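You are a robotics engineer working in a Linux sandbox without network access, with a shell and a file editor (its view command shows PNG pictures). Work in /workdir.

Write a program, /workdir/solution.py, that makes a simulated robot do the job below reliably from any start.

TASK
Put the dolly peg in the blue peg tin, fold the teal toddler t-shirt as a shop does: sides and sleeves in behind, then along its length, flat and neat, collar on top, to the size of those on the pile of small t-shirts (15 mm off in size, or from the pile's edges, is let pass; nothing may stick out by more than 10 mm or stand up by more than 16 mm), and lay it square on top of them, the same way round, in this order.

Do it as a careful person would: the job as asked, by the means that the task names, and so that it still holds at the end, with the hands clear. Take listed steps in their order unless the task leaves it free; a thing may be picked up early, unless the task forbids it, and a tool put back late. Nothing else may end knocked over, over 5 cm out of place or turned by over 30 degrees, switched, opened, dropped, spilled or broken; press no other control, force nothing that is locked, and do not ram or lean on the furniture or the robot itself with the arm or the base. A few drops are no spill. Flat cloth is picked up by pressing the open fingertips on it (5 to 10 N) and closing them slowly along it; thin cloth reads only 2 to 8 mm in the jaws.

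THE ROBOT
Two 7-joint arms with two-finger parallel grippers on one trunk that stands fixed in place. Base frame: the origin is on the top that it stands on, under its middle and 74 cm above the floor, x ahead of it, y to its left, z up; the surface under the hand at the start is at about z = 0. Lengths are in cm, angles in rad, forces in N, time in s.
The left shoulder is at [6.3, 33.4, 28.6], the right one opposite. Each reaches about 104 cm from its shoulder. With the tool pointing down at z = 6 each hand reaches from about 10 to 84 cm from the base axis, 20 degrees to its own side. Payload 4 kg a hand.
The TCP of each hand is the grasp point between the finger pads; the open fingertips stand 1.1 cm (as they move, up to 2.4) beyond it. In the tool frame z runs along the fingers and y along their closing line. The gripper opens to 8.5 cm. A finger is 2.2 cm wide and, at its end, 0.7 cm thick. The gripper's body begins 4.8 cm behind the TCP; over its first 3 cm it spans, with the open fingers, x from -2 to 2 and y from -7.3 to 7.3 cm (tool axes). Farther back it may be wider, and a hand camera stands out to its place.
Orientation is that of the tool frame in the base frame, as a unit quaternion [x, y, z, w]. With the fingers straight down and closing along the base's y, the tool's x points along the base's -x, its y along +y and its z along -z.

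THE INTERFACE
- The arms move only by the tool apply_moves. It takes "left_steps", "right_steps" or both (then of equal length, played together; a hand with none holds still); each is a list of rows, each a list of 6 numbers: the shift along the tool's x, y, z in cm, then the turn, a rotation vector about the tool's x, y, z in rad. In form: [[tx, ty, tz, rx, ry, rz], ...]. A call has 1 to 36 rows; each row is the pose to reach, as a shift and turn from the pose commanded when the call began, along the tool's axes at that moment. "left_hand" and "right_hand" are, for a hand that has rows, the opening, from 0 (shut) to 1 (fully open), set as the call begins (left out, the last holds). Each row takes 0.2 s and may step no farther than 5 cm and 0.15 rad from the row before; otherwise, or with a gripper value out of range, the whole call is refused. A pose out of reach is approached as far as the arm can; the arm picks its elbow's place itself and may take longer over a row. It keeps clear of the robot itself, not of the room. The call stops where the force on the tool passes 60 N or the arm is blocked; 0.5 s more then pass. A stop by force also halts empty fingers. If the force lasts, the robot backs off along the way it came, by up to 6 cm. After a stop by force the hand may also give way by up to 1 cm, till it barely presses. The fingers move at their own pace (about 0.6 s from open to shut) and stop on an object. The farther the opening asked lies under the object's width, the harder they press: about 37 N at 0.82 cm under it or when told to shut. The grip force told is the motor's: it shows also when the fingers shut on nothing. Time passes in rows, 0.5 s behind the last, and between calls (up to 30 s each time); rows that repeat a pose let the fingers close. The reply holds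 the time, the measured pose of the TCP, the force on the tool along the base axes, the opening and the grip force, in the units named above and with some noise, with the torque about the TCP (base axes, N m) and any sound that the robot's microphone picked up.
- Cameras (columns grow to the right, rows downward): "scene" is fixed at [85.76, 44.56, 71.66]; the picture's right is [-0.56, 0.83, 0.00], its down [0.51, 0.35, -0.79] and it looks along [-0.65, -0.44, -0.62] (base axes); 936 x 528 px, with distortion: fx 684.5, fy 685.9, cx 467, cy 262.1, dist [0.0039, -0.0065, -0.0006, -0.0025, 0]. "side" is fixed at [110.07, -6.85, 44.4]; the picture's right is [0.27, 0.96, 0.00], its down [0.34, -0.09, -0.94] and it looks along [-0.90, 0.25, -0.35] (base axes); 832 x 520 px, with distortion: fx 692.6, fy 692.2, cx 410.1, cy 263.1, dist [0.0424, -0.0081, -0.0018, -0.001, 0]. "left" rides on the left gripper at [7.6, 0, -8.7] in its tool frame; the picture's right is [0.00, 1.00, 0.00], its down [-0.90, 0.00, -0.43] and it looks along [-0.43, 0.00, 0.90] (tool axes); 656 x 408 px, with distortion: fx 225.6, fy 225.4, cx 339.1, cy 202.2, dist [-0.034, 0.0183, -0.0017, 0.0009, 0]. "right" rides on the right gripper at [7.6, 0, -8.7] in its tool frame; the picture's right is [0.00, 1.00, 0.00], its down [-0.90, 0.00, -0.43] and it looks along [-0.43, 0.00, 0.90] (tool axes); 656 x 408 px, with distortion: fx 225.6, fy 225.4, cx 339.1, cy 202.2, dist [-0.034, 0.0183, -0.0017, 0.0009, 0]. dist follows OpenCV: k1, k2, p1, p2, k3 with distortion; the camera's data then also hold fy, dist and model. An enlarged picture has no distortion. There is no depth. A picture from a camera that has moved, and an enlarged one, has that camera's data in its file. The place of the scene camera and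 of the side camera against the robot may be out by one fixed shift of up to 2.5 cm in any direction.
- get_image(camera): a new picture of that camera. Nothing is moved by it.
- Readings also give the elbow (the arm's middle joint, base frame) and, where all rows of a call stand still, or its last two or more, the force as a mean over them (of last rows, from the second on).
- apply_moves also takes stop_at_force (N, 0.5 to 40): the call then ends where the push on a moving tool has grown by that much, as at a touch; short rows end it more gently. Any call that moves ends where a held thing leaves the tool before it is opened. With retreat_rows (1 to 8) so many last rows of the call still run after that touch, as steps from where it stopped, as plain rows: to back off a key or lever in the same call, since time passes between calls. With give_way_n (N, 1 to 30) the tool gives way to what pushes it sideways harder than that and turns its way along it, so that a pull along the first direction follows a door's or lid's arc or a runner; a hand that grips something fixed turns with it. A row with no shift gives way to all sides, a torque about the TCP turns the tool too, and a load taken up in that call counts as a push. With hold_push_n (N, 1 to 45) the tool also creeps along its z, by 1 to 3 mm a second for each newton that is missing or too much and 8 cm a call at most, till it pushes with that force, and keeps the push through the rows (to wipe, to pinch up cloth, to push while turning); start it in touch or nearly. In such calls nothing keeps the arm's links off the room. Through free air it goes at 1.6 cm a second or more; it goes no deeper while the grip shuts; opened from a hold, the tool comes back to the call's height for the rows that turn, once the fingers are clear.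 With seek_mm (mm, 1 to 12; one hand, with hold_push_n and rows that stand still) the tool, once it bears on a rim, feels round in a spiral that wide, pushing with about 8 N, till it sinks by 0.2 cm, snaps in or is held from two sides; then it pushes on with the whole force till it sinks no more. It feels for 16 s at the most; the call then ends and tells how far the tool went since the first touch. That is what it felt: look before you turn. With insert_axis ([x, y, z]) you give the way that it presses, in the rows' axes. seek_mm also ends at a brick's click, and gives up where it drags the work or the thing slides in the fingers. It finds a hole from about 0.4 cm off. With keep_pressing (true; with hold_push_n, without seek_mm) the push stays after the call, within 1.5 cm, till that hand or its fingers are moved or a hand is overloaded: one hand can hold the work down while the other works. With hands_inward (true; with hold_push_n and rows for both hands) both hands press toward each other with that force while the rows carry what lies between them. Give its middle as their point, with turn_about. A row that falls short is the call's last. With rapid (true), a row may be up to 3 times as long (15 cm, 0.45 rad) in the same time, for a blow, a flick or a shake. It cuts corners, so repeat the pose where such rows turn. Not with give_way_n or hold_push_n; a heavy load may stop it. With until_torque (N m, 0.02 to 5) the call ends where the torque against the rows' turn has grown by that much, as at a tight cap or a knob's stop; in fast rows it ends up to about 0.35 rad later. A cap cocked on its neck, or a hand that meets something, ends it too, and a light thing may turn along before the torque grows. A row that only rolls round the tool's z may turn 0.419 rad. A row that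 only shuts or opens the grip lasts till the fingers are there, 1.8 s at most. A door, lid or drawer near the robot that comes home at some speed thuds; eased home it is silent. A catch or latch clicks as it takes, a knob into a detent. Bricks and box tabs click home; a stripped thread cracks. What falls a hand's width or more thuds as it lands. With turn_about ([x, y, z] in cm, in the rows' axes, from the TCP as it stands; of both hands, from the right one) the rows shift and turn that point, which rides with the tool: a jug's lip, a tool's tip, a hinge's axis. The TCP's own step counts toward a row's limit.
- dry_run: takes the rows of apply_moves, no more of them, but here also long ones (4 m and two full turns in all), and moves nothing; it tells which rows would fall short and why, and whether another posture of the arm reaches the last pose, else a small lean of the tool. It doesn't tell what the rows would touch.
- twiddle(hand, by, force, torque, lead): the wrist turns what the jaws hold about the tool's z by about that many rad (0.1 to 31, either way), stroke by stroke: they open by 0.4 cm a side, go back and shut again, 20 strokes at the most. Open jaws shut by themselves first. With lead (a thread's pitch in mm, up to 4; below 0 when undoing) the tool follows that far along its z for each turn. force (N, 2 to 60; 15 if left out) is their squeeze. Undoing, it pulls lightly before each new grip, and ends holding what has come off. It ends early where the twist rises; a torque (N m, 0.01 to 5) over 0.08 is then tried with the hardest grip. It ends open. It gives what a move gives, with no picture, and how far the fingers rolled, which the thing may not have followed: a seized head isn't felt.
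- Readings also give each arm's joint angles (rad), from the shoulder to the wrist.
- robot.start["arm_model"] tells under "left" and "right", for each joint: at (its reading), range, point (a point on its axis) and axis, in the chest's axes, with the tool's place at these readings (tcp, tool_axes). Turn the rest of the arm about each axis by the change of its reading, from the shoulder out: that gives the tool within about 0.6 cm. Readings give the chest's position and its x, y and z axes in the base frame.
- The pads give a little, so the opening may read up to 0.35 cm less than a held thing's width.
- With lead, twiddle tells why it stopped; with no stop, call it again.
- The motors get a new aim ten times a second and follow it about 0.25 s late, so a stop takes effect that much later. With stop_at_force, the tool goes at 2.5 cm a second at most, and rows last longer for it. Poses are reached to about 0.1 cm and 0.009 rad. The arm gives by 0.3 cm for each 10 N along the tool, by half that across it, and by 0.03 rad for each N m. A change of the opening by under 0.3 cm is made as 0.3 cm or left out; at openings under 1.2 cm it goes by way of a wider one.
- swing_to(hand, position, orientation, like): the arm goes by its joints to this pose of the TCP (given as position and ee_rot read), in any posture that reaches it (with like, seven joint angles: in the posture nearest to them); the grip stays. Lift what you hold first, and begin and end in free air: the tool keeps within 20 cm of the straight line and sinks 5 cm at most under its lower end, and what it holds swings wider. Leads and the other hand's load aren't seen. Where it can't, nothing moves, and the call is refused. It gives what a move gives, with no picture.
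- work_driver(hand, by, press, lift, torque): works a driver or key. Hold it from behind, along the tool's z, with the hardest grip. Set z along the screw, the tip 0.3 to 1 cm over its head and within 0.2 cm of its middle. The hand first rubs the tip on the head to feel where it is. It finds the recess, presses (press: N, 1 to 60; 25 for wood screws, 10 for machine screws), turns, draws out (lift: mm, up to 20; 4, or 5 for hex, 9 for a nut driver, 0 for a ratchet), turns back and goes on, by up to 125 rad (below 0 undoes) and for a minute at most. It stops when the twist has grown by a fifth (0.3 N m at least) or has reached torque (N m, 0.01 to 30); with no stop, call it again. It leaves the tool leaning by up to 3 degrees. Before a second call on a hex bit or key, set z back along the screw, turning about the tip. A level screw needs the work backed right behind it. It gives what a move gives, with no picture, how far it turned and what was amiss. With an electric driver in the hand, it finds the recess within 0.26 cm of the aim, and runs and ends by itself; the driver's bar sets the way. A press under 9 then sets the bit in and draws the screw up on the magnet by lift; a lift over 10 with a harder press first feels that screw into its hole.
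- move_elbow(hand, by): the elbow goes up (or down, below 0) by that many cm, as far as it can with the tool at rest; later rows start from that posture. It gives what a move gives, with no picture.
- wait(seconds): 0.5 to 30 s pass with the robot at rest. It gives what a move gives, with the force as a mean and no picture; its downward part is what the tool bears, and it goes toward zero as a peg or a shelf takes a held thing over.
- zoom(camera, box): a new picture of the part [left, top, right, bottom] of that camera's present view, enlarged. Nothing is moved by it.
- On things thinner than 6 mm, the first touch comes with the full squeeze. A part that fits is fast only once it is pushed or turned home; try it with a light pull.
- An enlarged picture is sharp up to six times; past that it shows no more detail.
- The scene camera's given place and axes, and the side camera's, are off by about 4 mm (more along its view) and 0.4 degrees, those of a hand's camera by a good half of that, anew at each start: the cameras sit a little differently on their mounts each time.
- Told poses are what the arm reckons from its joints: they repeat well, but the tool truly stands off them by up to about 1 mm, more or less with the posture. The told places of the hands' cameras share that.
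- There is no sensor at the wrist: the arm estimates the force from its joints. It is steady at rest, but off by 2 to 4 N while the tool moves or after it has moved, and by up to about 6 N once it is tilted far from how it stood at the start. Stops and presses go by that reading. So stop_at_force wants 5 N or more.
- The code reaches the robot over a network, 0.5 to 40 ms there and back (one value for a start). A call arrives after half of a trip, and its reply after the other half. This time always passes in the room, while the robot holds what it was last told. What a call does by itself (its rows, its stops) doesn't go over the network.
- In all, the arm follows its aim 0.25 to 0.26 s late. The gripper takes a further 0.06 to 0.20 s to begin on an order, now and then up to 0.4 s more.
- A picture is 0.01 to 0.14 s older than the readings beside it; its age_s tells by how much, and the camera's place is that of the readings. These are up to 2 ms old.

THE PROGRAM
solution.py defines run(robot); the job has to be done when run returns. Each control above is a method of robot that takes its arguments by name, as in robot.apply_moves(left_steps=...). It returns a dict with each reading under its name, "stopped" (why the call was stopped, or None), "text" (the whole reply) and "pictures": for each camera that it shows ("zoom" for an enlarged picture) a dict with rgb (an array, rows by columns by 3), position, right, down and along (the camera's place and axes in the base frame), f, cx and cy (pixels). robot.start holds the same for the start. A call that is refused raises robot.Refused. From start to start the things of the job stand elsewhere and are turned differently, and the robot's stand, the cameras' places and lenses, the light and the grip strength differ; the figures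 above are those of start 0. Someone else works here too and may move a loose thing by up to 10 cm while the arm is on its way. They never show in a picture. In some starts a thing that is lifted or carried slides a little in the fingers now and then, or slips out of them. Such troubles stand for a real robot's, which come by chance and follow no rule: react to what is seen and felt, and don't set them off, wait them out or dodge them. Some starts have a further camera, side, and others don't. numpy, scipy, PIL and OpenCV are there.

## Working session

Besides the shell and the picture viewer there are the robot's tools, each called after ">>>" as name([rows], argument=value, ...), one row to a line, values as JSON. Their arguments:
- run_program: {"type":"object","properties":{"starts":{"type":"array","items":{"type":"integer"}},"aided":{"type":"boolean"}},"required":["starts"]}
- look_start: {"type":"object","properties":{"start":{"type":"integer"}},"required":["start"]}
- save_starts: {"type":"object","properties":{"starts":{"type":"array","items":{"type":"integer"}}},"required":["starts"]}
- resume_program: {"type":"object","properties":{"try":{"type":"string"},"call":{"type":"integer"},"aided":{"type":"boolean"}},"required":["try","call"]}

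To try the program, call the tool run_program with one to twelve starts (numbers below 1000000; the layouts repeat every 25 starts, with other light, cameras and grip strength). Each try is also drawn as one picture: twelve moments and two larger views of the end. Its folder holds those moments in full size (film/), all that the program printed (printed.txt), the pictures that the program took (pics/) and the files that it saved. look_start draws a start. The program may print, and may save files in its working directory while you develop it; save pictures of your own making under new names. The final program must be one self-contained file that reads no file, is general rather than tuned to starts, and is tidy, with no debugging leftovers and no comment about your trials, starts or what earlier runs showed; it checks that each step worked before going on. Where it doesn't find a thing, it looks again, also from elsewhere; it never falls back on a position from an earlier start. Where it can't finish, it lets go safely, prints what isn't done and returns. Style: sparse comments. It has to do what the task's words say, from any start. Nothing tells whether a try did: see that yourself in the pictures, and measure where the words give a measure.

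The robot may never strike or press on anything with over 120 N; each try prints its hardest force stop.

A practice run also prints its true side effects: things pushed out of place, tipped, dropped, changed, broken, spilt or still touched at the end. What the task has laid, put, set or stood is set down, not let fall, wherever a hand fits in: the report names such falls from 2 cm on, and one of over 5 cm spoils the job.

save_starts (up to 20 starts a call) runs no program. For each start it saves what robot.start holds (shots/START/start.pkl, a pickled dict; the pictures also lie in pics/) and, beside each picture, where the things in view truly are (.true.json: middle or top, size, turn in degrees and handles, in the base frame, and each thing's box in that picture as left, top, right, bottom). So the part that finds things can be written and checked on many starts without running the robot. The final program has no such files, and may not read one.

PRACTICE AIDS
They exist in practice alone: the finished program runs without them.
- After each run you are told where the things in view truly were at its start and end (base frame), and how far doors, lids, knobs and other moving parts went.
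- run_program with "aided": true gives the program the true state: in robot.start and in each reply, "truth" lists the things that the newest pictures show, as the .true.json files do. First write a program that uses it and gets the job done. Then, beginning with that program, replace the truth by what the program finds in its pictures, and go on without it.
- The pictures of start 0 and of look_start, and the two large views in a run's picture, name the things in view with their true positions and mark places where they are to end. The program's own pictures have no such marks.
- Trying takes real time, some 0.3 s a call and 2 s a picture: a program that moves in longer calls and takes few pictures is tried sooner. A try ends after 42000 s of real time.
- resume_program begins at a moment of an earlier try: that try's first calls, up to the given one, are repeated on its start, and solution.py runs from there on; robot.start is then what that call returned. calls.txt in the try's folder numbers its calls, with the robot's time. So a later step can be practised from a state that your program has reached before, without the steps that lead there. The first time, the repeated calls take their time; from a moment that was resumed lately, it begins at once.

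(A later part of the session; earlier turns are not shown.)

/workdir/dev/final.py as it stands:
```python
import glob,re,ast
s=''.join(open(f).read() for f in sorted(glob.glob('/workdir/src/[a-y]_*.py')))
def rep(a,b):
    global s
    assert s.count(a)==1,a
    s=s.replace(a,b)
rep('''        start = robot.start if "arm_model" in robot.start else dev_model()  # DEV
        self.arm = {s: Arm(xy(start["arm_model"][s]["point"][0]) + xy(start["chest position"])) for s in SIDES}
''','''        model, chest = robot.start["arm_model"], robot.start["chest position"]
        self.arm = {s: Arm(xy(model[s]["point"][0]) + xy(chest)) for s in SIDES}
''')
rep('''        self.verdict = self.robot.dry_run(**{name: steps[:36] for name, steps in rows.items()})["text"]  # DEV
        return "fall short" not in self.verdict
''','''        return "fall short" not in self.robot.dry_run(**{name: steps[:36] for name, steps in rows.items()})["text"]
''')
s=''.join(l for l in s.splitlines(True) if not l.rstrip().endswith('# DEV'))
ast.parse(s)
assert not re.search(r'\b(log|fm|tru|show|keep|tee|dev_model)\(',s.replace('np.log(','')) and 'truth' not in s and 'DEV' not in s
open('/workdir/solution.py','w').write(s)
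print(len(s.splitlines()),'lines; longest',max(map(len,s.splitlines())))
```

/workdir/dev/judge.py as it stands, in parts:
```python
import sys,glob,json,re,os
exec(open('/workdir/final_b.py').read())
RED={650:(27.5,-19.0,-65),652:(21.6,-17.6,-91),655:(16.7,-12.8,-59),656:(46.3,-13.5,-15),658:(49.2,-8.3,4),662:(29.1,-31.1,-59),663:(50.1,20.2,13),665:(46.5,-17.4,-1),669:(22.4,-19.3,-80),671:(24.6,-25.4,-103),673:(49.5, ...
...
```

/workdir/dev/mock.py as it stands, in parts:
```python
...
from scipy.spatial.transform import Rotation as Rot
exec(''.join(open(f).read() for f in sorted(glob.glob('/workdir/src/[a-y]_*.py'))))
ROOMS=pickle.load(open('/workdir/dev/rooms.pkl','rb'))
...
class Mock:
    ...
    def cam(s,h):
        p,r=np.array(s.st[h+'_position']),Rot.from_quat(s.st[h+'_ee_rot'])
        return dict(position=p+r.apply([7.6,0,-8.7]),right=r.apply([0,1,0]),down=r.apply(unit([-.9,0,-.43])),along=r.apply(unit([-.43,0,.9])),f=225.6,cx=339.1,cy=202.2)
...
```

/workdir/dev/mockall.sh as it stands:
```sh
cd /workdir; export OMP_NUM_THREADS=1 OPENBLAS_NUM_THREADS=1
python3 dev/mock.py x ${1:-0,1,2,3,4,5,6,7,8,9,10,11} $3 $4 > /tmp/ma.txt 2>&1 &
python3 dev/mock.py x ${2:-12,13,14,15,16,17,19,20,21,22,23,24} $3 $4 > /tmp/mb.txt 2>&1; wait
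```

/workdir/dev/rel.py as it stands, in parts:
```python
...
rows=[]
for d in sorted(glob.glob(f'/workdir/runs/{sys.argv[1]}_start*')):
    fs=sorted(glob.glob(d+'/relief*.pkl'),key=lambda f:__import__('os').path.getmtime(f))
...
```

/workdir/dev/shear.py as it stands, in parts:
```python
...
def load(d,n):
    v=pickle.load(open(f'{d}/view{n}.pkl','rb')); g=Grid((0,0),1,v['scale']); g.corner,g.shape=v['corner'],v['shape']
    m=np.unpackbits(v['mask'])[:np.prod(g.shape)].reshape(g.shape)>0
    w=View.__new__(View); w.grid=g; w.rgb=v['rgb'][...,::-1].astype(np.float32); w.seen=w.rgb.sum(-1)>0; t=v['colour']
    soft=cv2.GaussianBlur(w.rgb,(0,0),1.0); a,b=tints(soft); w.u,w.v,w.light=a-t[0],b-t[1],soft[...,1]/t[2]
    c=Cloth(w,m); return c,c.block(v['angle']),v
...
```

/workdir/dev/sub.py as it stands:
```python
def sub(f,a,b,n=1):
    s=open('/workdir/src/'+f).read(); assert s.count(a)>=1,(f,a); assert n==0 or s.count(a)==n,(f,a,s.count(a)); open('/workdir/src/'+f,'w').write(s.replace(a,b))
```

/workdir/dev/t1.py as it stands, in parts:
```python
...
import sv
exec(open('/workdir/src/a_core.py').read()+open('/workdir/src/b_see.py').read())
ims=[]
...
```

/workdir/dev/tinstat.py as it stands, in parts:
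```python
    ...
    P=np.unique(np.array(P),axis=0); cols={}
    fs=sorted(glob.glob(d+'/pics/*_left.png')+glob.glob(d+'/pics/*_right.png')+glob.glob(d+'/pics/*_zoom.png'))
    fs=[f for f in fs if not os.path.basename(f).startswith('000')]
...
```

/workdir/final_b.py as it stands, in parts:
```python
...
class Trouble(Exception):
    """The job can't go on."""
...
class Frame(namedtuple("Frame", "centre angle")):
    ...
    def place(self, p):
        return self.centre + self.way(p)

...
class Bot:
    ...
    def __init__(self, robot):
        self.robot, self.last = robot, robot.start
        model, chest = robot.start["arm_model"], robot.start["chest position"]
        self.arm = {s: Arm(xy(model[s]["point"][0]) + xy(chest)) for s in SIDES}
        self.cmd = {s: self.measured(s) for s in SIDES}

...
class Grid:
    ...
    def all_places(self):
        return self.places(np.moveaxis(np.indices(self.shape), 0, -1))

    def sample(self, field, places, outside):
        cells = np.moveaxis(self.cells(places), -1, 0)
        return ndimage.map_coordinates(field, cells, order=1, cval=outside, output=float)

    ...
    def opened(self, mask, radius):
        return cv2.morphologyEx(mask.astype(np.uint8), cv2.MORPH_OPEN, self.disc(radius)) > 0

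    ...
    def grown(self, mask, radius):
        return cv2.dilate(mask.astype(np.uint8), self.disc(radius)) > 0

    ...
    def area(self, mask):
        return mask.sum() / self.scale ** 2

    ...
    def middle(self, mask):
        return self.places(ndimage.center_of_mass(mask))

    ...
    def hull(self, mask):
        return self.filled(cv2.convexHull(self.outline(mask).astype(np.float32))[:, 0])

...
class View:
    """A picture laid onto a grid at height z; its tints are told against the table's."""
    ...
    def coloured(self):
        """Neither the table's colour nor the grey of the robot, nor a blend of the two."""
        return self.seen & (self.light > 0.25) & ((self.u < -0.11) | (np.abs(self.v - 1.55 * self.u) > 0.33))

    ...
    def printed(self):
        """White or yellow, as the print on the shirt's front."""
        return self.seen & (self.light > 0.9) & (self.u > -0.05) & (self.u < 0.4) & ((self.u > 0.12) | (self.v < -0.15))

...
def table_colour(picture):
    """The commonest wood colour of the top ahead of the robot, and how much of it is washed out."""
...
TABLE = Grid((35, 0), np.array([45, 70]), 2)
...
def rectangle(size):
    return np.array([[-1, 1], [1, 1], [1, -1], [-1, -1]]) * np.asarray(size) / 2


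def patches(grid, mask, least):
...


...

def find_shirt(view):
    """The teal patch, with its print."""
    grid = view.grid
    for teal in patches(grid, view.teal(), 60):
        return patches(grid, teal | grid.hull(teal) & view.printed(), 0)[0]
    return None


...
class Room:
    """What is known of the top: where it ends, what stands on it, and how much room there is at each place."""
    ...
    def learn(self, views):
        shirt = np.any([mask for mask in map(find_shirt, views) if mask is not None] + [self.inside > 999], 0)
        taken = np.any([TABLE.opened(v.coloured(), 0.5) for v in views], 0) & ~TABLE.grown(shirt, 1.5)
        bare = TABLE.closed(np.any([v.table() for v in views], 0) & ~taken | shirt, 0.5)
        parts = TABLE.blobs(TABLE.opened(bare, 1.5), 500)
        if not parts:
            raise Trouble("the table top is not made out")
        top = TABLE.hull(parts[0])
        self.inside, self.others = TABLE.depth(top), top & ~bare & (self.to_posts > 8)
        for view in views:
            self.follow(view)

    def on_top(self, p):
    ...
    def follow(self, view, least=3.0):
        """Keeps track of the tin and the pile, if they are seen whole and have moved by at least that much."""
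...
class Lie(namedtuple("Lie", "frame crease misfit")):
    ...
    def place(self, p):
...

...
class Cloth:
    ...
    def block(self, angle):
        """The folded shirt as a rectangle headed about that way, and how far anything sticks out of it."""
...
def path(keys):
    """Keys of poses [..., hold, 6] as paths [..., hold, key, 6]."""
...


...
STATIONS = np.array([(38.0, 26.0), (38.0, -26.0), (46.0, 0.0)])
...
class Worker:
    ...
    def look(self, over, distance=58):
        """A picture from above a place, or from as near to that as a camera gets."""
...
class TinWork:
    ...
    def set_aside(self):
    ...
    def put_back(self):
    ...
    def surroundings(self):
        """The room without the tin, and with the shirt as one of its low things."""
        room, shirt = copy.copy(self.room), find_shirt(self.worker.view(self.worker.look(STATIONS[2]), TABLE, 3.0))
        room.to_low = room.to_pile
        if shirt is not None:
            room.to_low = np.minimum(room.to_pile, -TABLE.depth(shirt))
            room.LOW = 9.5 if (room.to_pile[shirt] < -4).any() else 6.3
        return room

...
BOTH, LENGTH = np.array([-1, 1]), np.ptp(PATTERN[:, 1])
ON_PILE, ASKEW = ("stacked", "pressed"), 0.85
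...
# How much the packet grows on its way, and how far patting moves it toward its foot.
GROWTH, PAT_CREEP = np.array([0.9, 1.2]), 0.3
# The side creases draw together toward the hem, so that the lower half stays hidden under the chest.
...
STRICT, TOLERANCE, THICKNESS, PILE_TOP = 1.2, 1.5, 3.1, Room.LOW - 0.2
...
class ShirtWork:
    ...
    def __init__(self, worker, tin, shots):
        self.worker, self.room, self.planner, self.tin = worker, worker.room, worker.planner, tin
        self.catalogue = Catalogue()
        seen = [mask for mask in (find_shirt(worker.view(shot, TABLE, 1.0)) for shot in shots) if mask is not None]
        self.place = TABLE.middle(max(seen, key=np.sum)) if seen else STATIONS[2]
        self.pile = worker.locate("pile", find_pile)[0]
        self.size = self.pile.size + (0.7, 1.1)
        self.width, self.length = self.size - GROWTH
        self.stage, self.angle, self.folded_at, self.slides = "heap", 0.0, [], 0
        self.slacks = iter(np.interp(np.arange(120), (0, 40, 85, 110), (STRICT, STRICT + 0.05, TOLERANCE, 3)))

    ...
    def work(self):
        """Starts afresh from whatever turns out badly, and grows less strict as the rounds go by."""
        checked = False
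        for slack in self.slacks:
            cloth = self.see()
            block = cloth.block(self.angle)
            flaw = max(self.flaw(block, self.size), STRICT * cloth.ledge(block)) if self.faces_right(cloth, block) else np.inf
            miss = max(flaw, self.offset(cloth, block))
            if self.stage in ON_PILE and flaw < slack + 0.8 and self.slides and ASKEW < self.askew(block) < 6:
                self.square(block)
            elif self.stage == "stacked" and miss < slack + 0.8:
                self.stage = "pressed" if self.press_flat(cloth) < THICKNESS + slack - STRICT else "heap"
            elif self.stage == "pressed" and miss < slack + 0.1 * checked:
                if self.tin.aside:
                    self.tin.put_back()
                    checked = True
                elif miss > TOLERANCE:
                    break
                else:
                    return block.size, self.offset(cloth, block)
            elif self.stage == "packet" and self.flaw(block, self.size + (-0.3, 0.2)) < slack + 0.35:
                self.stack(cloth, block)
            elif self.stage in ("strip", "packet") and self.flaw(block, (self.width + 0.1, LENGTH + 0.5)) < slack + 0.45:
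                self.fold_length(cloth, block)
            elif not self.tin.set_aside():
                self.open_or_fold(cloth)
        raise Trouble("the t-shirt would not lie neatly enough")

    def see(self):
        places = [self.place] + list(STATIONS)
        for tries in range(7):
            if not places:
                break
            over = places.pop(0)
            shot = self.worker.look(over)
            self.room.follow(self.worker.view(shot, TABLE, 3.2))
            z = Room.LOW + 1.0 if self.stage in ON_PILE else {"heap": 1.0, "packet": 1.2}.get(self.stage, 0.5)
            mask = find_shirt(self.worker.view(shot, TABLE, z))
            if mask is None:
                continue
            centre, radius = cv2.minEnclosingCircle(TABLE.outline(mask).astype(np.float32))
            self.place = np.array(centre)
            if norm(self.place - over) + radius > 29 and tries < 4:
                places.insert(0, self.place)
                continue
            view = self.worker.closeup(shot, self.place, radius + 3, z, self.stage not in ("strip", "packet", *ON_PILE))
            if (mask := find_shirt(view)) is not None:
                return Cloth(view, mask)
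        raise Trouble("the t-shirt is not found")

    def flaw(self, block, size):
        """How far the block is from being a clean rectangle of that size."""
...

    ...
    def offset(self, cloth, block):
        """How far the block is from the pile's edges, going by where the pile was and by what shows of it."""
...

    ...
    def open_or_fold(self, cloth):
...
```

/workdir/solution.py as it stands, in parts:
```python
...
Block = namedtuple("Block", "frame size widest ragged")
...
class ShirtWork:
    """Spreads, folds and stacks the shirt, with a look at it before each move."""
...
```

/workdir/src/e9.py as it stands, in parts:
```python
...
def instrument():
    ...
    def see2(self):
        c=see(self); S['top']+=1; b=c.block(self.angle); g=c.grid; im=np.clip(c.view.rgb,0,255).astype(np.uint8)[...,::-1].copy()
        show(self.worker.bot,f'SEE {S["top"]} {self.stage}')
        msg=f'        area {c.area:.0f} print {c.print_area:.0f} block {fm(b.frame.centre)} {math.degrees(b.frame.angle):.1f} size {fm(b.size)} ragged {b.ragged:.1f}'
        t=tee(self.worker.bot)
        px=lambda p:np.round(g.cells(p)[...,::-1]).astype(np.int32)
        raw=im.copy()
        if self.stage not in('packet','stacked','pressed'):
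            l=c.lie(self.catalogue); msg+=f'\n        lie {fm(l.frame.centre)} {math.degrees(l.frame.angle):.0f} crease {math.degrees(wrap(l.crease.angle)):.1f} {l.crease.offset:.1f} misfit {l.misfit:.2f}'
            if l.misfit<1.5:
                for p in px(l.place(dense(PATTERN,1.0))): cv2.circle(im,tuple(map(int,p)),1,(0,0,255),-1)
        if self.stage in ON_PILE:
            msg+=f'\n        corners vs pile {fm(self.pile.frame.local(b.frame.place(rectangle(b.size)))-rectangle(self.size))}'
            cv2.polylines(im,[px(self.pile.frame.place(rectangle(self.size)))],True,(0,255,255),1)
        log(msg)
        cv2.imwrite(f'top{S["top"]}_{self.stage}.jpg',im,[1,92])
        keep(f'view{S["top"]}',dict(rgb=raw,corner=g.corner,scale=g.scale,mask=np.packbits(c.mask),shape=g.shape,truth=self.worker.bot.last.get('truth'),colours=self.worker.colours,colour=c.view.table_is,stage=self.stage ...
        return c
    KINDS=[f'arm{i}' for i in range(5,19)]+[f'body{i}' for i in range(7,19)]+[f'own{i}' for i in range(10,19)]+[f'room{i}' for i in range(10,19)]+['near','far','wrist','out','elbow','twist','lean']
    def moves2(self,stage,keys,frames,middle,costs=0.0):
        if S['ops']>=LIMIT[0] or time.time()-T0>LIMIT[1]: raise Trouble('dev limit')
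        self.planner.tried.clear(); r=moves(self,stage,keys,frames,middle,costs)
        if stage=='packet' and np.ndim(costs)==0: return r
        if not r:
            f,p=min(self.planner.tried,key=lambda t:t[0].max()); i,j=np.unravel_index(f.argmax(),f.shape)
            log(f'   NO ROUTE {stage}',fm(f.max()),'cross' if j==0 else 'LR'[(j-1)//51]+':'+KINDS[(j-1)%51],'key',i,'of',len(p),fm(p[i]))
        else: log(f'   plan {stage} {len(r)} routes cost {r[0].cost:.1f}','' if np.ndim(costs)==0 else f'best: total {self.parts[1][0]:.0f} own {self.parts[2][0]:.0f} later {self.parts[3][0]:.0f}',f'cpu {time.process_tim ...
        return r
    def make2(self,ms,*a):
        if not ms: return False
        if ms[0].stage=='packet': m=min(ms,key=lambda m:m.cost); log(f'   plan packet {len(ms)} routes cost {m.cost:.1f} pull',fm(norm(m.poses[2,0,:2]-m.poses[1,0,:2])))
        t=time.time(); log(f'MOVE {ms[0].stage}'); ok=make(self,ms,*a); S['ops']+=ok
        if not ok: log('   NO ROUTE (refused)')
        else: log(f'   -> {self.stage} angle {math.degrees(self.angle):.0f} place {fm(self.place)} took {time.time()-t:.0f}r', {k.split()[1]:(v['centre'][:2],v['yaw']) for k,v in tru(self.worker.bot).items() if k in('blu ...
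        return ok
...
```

View /workdir/v/s.jpg

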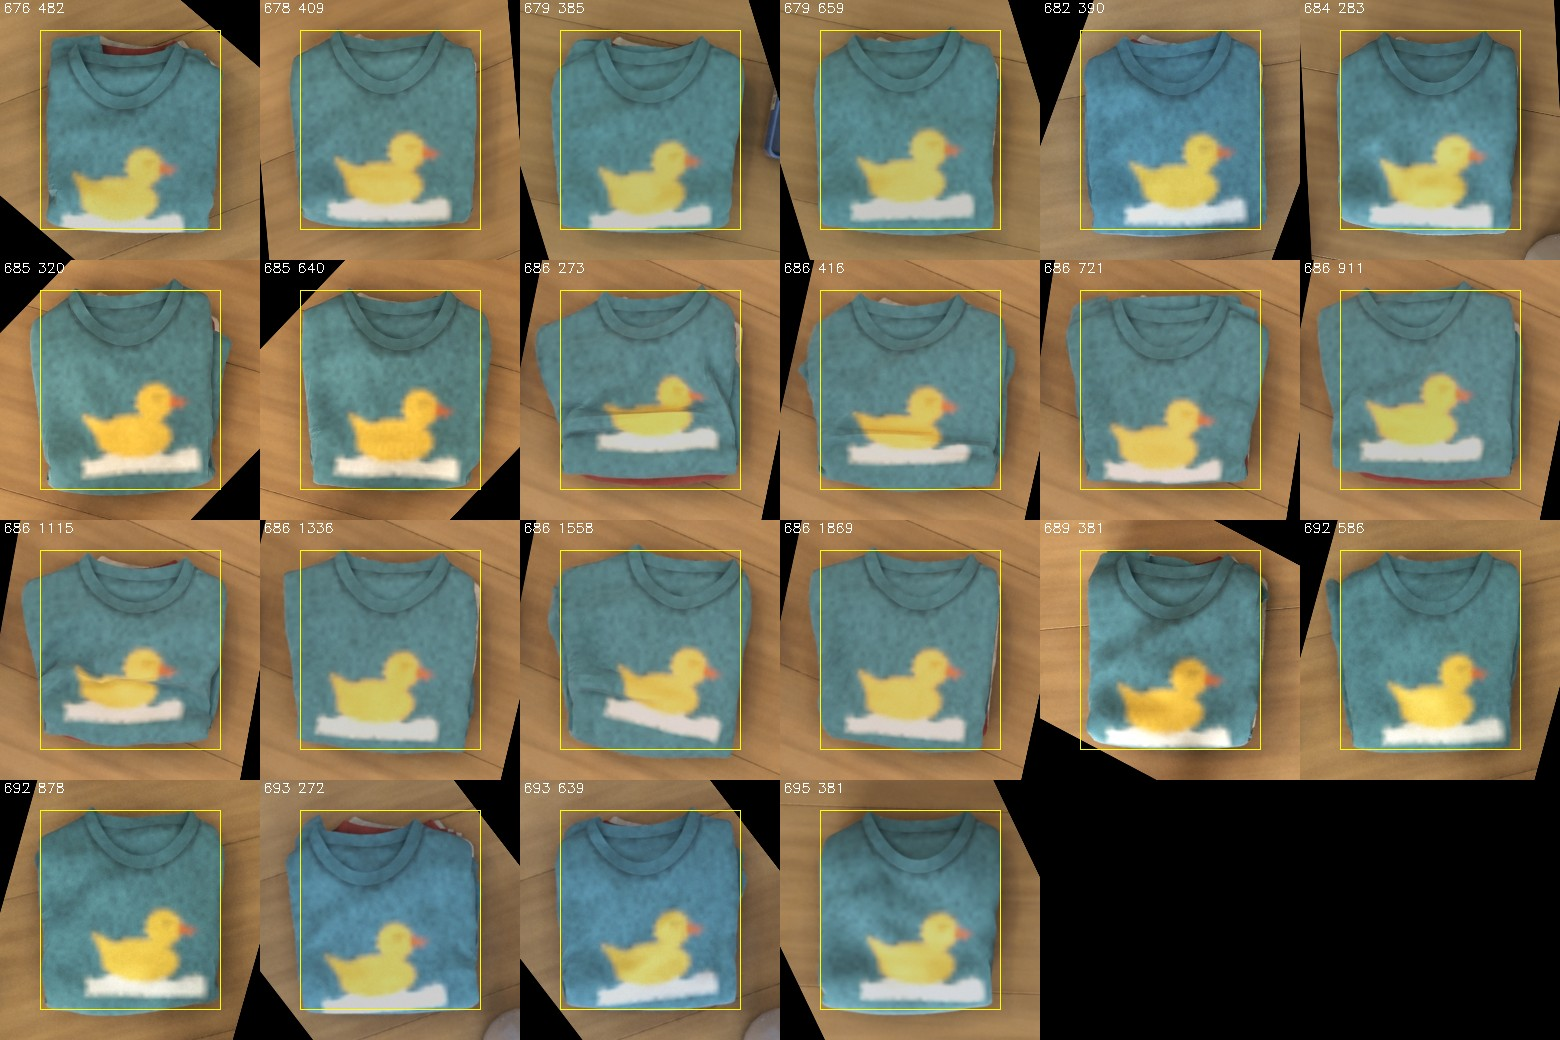

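```bash
cd /workdir; python3 - <<'E'
exec(open('dev/sub.py').read())
sub('b_see.py','''def find_shirt(view):
    """The teal patch, with its print."""
    grid = view.grid
    for teal in patches(grid, view.teal(), 60):
        return patches(grid, teal | grid.hull(teal) & view.printed(), 0)[0]
    return None
''','''def find_shirt(view, inside):
    """The teal patch on the top, with its print. Teal that runs on beyond the top's edge belongs to the room."""
    grid, teal = view.grid, view.teal()
    inside = TABLE.sample(inside, grid.all_places(), -99)
    far = (inside < -15) | (inside < 0) & ~ndimage.binary_erosion(view.seen, iterations=2)
    teal &= ~ndimage.binary_propagation(teal & far, mask=teal & (inside < 1))
    found = [patch for patch in patches(grid, teal, 60) if inside[patch].max() > 4]
    if not found:
        return None
    teal = max(found, key=lambda patch: np.count_nonzero(inside[patch] > 4))
    return patches(grid, teal | grid.hull(teal) & view.printed(), 0)[0]
''')
sub('b_see.py','''        shirt = np.any([mask for mask in map(find_shirt, views) if mask is not None] + [self.inside > 999], 0)
        taken = np.any([TABLE.opened(v.coloured(), 0.5) for v in views], 0) & ~TABLE.grown(shirt, 1.5)
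''','''        self.map_top(views, np.zeros(TABLE.shape, bool))
        if masks := [mask for view in views if (mask := find_shirt(view, self.inside)) is not None]:
            self.map_top(views, np.any(masks, 0))
        for view in views:
            self.follow(view)

    def map_top(self, views, shirt):
        taken = np.any([TABLE.opened(v.coloured(), 0.5) for v in views], 0) & ~TABLE.grown(shirt, 1.5)
''')
sub('b_see.py','''top & ~bare & (self.to_posts > 8)
        for view in views:
            self.follow(view)
''','''top & ~bare & (self.to_posts > 8)
''')
sub('f_peg.py','''        room, shirt = copy.copy(self.room), find_shirt(self.worker.view(self.worker.look(STATIONS[2]), TABLE, 3.0))
        room.to_low = room.to_pile
''','''        shirt = find_shirt(self.worker.view(self.worker.look(STATIONS[2]), TABLE, 3.0), self.room.inside)
        room = copy.copy(self.room)
        room.to_low = room.to_pile
''')
sub('g_fold.py','''[mask for mask in (find_shirt(worker.view(shot, TABLE, 1.0)) for shot in shots) if mask is not None]''',
'''[mask for shot in shots if (mask := find_shirt(worker.view(shot, TABLE, 1.0), self.room.inside)) is not None]''')
sub('g_fold.py','find_shirt(self.worker.view(shot, TABLE, z))','find_shirt(self.worker.view(shot, TABLE, z), self.room.inside)')
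sub('g_fold.py','(mask := find_shirt(view))','(mask := find_shirt(view, self.room.inside))')
sub('g_fold.py','np.array([0.9, 1.2])','np.array([1.05, 1.2])')
sub('g_fold.py','''        checked = False
''','')
sub('g_fold.py','''            elif self.stage == "pressed" and miss < slack + 0.1 * checked:
                if self.tin.aside:
                    self.tin.put_back()
                    checked = True
                elif miss > TOLERANCE:
                    break
                else:
                    return block.size, self.offset(cloth, block)
            elif self.stage == "packet" and self.flaw(block, self.size + (-0.3, 0.2)) < slack + 0.35:
''','''            elif self.stage == "pressed" and miss < slack:
                if miss > TOLERANCE:
                    break
                if self.tidy_up(block):
                    return block.size, self.offset(cloth, block)
            elif self.stage == "packet" and self.flaw(block, (self.width + 0.6, self.size[1] + 0.2)) < slack + 0.35:
''')
sub('g_fold.py','''            elif not self.tin.set_aside():
                self.open_or_fold(cloth)
        raise Trouble("the t-shirt would not lie neatly enough")
''','''            else:
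                if self.stage in ON_PILE:
                    self.start_over(block)
                if not self.tin.set_aside():
                    self.open_or_fold(cloth)
        self.slacks = ()
        raise Trouble("the t-shirt would not lie neatly enough")

    def start_over(self, block):
        """Gives up the packet on the pile; the next is folded narrower or wider, by how this one came out."""
        excess = (block.size[0] + block.widest) / 2 - self.size[0]
        if abs(excess) < 2.5:
            self.width = np.clip(self.width - 0.5 * excess, *(self.size[0] - GROWTH[0] + 0.8 * BOTH))
        self.stage = "heap"

    def tidy_up(self, block):
        """Puts the tin back, and tells whether the packet then still lies as it did."""
        if not self.tin.aside:
            return True
        self.tin.put_back()
        before, after = (b.frame.place(rectangle(b.size)) for b in (block, self.see().block(self.angle)))
        return np.abs(after - before).max() < 0.5
''')
E
grep -n "find_shirt" src/*.py dev/mock.py | cut -c1-150
cat > dev/teal.py <<'E'
# old against new shirt finder on all wide pictures of a run
import sys,glob,json,os,time
OLD={}; exec(open('/workdir/final_b.py').read(),OLD)
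exec(''.join(open(f).read() for f in sorted(glob.glob('/workdir/src/[a-y]_*.py'))))
def pic(f):
    j=json.load(open(f[:-4]+'.json')); j={k:(np.array(v) if isinstance(v,list) else v) for k,v in j.items()}
    j['rgb']=cv2.imread(f)[...,::-1].copy(); return j
num=lambda f:int(os.path.basename(f).split('_')[0]); cam=lambda f:os.path.basename(f)[:-4].split('_')[1]
for d in sorted(glob.glob(f'/workdir/runs/{sys.argv[1]}_start*')):
    fs=[f for f in sorted(glob.glob(d+'/pics/*_left.png')+glob.glob(d+'/pics/*_right.png'),key=num) if num(f)>0][:150]
    col={cam(f):table_colour(pic(f))[0] for f in fs[:2]}
    posts=[np.zeros(2),np.array([6.3,33.4]),np.array([6.3,-33.4])]
    views=[View(pic(f),TABLE,1.5,col[cam(f)]) for f in fs[:3]][::-1]
    r=Room(posts); r.learn(views); o=OLD['Room'](posts); o.learn(views)
    diff=[]; low=99
    for f in fs:
        p=pic(f)
        if p['position'][2]<52: continue
        for z in (1.0,5.3):
            v=View(p,TABLE,z,col[cam(f)]); a,b=OLD['find_shirt'](v),find_shirt(v,r.inside)
            if b is not None: low=min(low,r.inside[b].max())
            if (a is None)!=(b is None) or a is not None and TABLE.area(a^b)>3:
                diff.append(f"{num(f)}/{z}:"+'>'.join('none' if m is None else f'{TABLE.area(m):.0f}@{np.round(TABLE.middle(m)).astype(int).tolist()}'.replace(' ','') for m in (a,b)))
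    print(d[-3:],'top diff',TABLE.area((r.inside>0)^(o.inside>0)),'others diff',TABLE.area(r.others^o.others),'least depth %.1f'%low,len(diff),*diff[:8])
E
python3 dev/teal.py 046
```

```text
src/b_see.py:180:def find_shirt(view, inside):
src/b_see.py:222:        if masks := [mask for view in views if (mask := find_shirt(view, self.inside)) is not None]:
src/f_peg.py:151:        shirt = find_shirt(self.worker.view(self.worker.look(STATIONS[2]), TABLE, 3.0), self.room.inside)
src/g_fold.py:59:        seen = [mask for shot in shots if (mask := find_shirt(worker.view(shot, TABLE, 1.0), self.room.inside)) is not None]
src/g_fold.py:128:            mask = find_shirt(self.worker.view(shot, TABLE, z), self.room.inside)
src/g_fold.py:137:            if (mask := find_shirt(view, self.room.inside)) is not None:
676 top diff 0.0 others diff 0.0 least depth 27.2 0
678 top diff 0.0 others diff 0.0 least depth 29.1 0
679 top diff 0.0 others diff 0.0 least depth 26.2 0
682 top diff 0.0 others diff 0.0 least depth 21.3 0
684 top diff 0.0 others diff 0.0 least depth 29.2 0
685 top diff 0.0 others diff 0.0 least depth 25.9 0
686 top diff 0.0 others diff 0.0 least depth 17.1 0
689 top diff 0.0 others diff 0.0 least depth 25.6 6 232/5.3:276@[75,55]>294@[30,-16] 241/5.3:268@[75,56]>294@[30,-16] 319/5.3:272@[75,56]>298@[30,-16] 329/5.3:272@[75,56]>298@[30,-16] 364/5.3:270@[75,55]>298@[30,-16] 374/5.3:284@[75,56]>299@[30,-16]
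691 top diff 0.0 others diff 0.0 least depth 28.0 46 9/5.3:250@[72,63]>229@[13,11] 57/5.3:254@[72,63]>226@[13,11] 231/5.3:382@[74,55]>297@[25,-13] 237/5.3:427@[72,57]>298@[24,-14] 244/5.3:421@[73,56]>299@[24,-14] 263/5.3:410@[73,56]>298@[24,-14] 269/5.3:424@[73,56]>299@[24,-14] 290/5.3:379@[74,55]>300@[25,-14]
692 top diff 0.0 others diff 0.0 least depth 19.5 0
693 top diff 0.0 others diff 0.0 least depth 25.8 0
695 top diff 0.0 others diff 0.0 least depth 27.8 0
```

```bash
cd /workdir; python3 - <<'E'
exec(open('dev/sub.py').read())
sub('g_fold.py','''        self.slacks = ()
''','')
E
timeout 560 sh dev/mockall.sh 2,16,11 8,23,14; grep -hE "done|TROUBLE|Error" /tmp/ma.txt /tmp/mb.txt; sed -n 52,140p src/g_fold.py; grep -n "def trial" -A40 dev/mock.py | head -70
```

```text
2 done calls 197 sim 274 cpu 76
16 done calls 257 sim 379 cpu 81
11 done calls 254 sim 378 cpu 72
8 done calls 255 sim 332 cpu 83
23 done calls 252 sim 339 cpu 82
14 done calls 255 sim 357 cpu 73

class ShirtWork:
    """Spreads, folds and stacks the shirt, with a look at it before each move."""

    def __init__(self, worker, tin, shots):
        self.worker, self.room, self.planner, self.tin = worker, worker.room, worker.planner, tin
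        self.catalogue = Catalogue()
        seen = [mask for shot in shots if (mask := find_shirt(worker.view(shot, TABLE, 1.0), self.room.inside)) is not None]
        self.place = TABLE.middle(max(seen, key=np.sum)) if seen else STATIONS[2]
        self.pile = worker.locate("pile", find_pile)[0]
        self.size = self.pile.size + (0.7, 1.1)
        self.width, self.length = self.size - GROWTH
        self.stage, self.angle, self.folded_at, self.slides = "heap", 0.0, [], 0
        self.slacks = iter(np.interp(np.arange(120), (0, 40, 85, 110), (STRICT, STRICT + 0.05, TOLERANCE, 3)))

    def run(self):
        """Gives the folded size and its distance from the pile's edges. A few setbacks don't end the work."""
        for _ in range(3):
            with contextlib.suppress(Trouble, self.worker.bot.robot.Refused):
                return self.work()
            self.worker.withdraw()
        return self.work()

    def work(self):
        """Starts afresh from whatever turns out badly, and grows less strict as the rounds go by."""
        for slack in self.slacks:
            cloth = self.see()
            block = cloth.block(self.angle)
            log('        slack', fm(slack, 2), 'flaws', fm([self.flaw(block, z) for z in (self.size, self.size + (-0.2, 0.7), (self.width - 0.2, LENGTH + 0.5))]), 'offset', fm(self.offset(cloth, block)), 'askew', fm(self.askew(block)))  # DEV
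            flaw = max(self.flaw(block, self.size), STRICT * cloth.ledge(block)) if self.faces_right(cloth, block) else np.inf
            miss = max(flaw, self.offset(cloth, block))
            if self.stage in ON_PILE and flaw < slack + 0.8 and self.slides and ASKEW < self.askew(block) < 6:
                self.square(block)
            elif self.stage == "stacked" and miss < slack + 0.8:
                self.stage = "pressed" if self.press_flat(cloth) < THICKNESS + slack - STRICT else "heap"
            elif self.stage == "pressed" and miss < slack:
                if miss > TOLERANCE:
                    break
                if self.tidy_up(block):
                    return block.size, self.offset(cloth, block)
            elif self.stage == "packet" and self.flaw(block, (self.width + 0.6, self.size[1] + 0.2)) < slack + 0.35:
                self.stack(cloth, block)
            elif self.stage in ("strip", "packet") and self.flaw(block, (self.width + 0.1, LENGTH + 0.5)) < slack + 0.45:
                self.fold_length(cloth, block)
            else:
                if self.stage in ON_PILE:
                    self.start_over(block)
                if not self.tin.set_aside():
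                    self.open_or_fold(cloth)
        raise Trouble("the t-shirt would not lie neatly enough")

    def start_over(self, block):
        """Gives up the packet on the pile; the next is folded narrower or wider, by how this one came out."""
        excess = (block.size[0] + block.widest) / 2 - self.size[0]
        if abs(excess) < 2.5:
            self.width = np.clip(self.width - 0.5 * excess, *(self.size[0] - GROWTH[0] + 0.8 * BOTH))
        self.stage = "heap"

    def tidy_up(self, block):
        """Puts the tin back, and tells whether the packet then still lies as it did."""
        if not self.tin.aside:
            return True
        self.tin.put_back()
        before, after = (b.frame.place(rectangle(b.size)) for b in (block, self.see().block(self.angle)))
        return np.abs(after - before).max() < 0.5

    def see(self):
        places = [self.place] + list(STATIONS)
        for tries in range(7):
            if not places:
                break
            over = places.pop(0)
            shot = self.worker.look(over)
            self.room.follow(self.worker.view(shot, TABLE, 3.2))
            z = Room.LOW + 1.0 if self.stage in ON_PILE else {"heap": 1.0, "packet": 1.2}.get(self.stage, 0.5)
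            mask = find_shirt(self.worker.view(shot, TABLE, z), self.room.inside)
            if mask is None:
                continue
            centre, radius = cv2.minEnclosingCircle(TABLE.outline(mask).astype(np.float32))
            self.place = np.array(centre)
            if norm(self.place - over) + radius > 29 and tries < 4:
                places.insert(0, self.place)
                continue
            view = self.worker.closeup(shot, self.place, radius + 3, z, self.stage not in ("strip", "packet", *ON_PILE))
            if (mask := find_shirt(view, self.room.inside)) is not None:
                return Cloth(view, mask)
        raise Trouble("the t-shirt is not found")

    def flaw(self, block, size):
97:def trial(n,seed=0,peg=True):
98-    M=Mock(n); relief.M=M; rng=np.random.default_rng(seed); W=Worker(M); M.worker=W; ims=[]; t0=time.time()
99-    for h in SIDES: M.q[h]=W.bot.cmd[h]
100-    handle=W.handle; got={}
101-    def h2(routes,*a):
102-        r=handle(routes,*a); got['r']=r[0]; return r
103-    W.handle=h2; pat=W.pat
104-    def p2(*a):
105-        ok=pat(*a)
106-        if not ok: print('  pat: NO ROUTE')
107-        return ok
108-    W.pat=p2; slide=W.slide
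109-    def s2(a,e,*k):
110-        n=M.ncall; slide(a,e,*k); M.cloth=[M.cloth[0]+(e-a).mean((0,1))*.55]
111-    W.slide=s2
112-    class SW(ShirtWork):
113-        hung=0
114-        def moves(self,stage,keys,frames,middle,costs=0.0):
115-            self.planner.tried.clear(); r=super().moves(stage,keys,frames,middle,costs)
116-            if not r and stage!='packet':
117-                print(f'  {stage}: NO ROUTE'); self.fails=getattr(self,'fails',0)+1
118-                for f,p in sorted(self.planner.tried,key=lambda t:t[0].max())[:2]:
119-                    i,j=np.unravel_index(f.argmax(),f.shape); print('      best',round(float(f.max()),1),kind(j),'key',i,'of',len(p),np.round(p[i],1).tolist())
120-                if self.fails>4: raise Trouble('stuck')
121-            for m in r:
122-                i=int(np.argmin(np.abs(np.ravel(frames.angle)-m.frame.angle)))
123-                got[id(m)]=(middle,'' if np.ndim(costs)==0 else f'(ground {self.parts[1][i]-self.parts[2][i]-self.parts[3][i]:.0f} own {self.parts[2][i]:.0f} later {self.parts[3][i]:.0f})',m.cost-(costs[i] if np.ndim(costs) else 0))
124-            return r
125-        def make(self,moves,*a):
126-            ok=super().make(moves,*a); r=got['r']; t=time.time()-got.get('t',t0); 
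127-            if not ok: return ok
128-            got['t']=time.time(); stage=r.stage; middle,parts,own=got[id(r)]
129-            f=Frame(r.frame.centre-r.frame.way(middle),self.angle); M.print=None; M.cz=.5; w=self.width/2
130-            print(f'  {stage:7s} {own:5.1f} {parts} at {f.centre.round()} {math.degrees(f.angle):4.0f} hands {r.hands} pinch lean {norm(r.poses[1,r.hands,4:]).round(2)} max {norm(r.poses[:,r.hands,4:]).max(0).round(2)} end {norm(r.poses[-2,r.hands,4:]).round(2)} {t:.1f}s')
131-            if stage=='kite': print('      brink',TABLE.sample(self.room.inside,r.poses[2:,r.hands[0],:2],-20).min().round(1))
132-            if stage=='kite': M.cloth=[f.place([(0,1),(8,-24),(7,-35),(0,-44),(-7,-35),(-9,-22)])]
133-            if stage in('hung','cuffs'):
134-                self.hung+=1
135-                if stage=='hung':
136-                    k=rng.choice([-1,1]); a,b=CUFF*(k,1),HEM*(-k,1); nrm=unit(left_of(b-a))*rng.choice([-1,1]); cr=Crease(heading(nrm),a@nrm)
137-                    g=Frame(0,f.angle+math.pi/2-heading(nrm)); M.cloth=layers(Frame(f.centre-g.way((a+b)/2),g.angle),cr)
```

```bash
cd /workdir; python3 dev/final.py; cp solution.py final_c.py; mkdir -p old11; cp src/* old11/; python3 - <<'E'
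exec(open('solution.py').read())
s=ShirtWork.__new__(ShirtWork); s.size=np.array([18.,19.9]); s.width=16.95
for b in (Block(None,np.array([18.6,19]),20.1,1),)*2+(Block(None,np.zeros(2),99.,99.),Block(None,np.array([16.3,19]),17,1)):
    s.start_over(b); print(s.width,s.stage)
E
```

```text
1731 lines; longest 147
16.275 heap
16.15 heap
16.15 heap
16.825 heap
```

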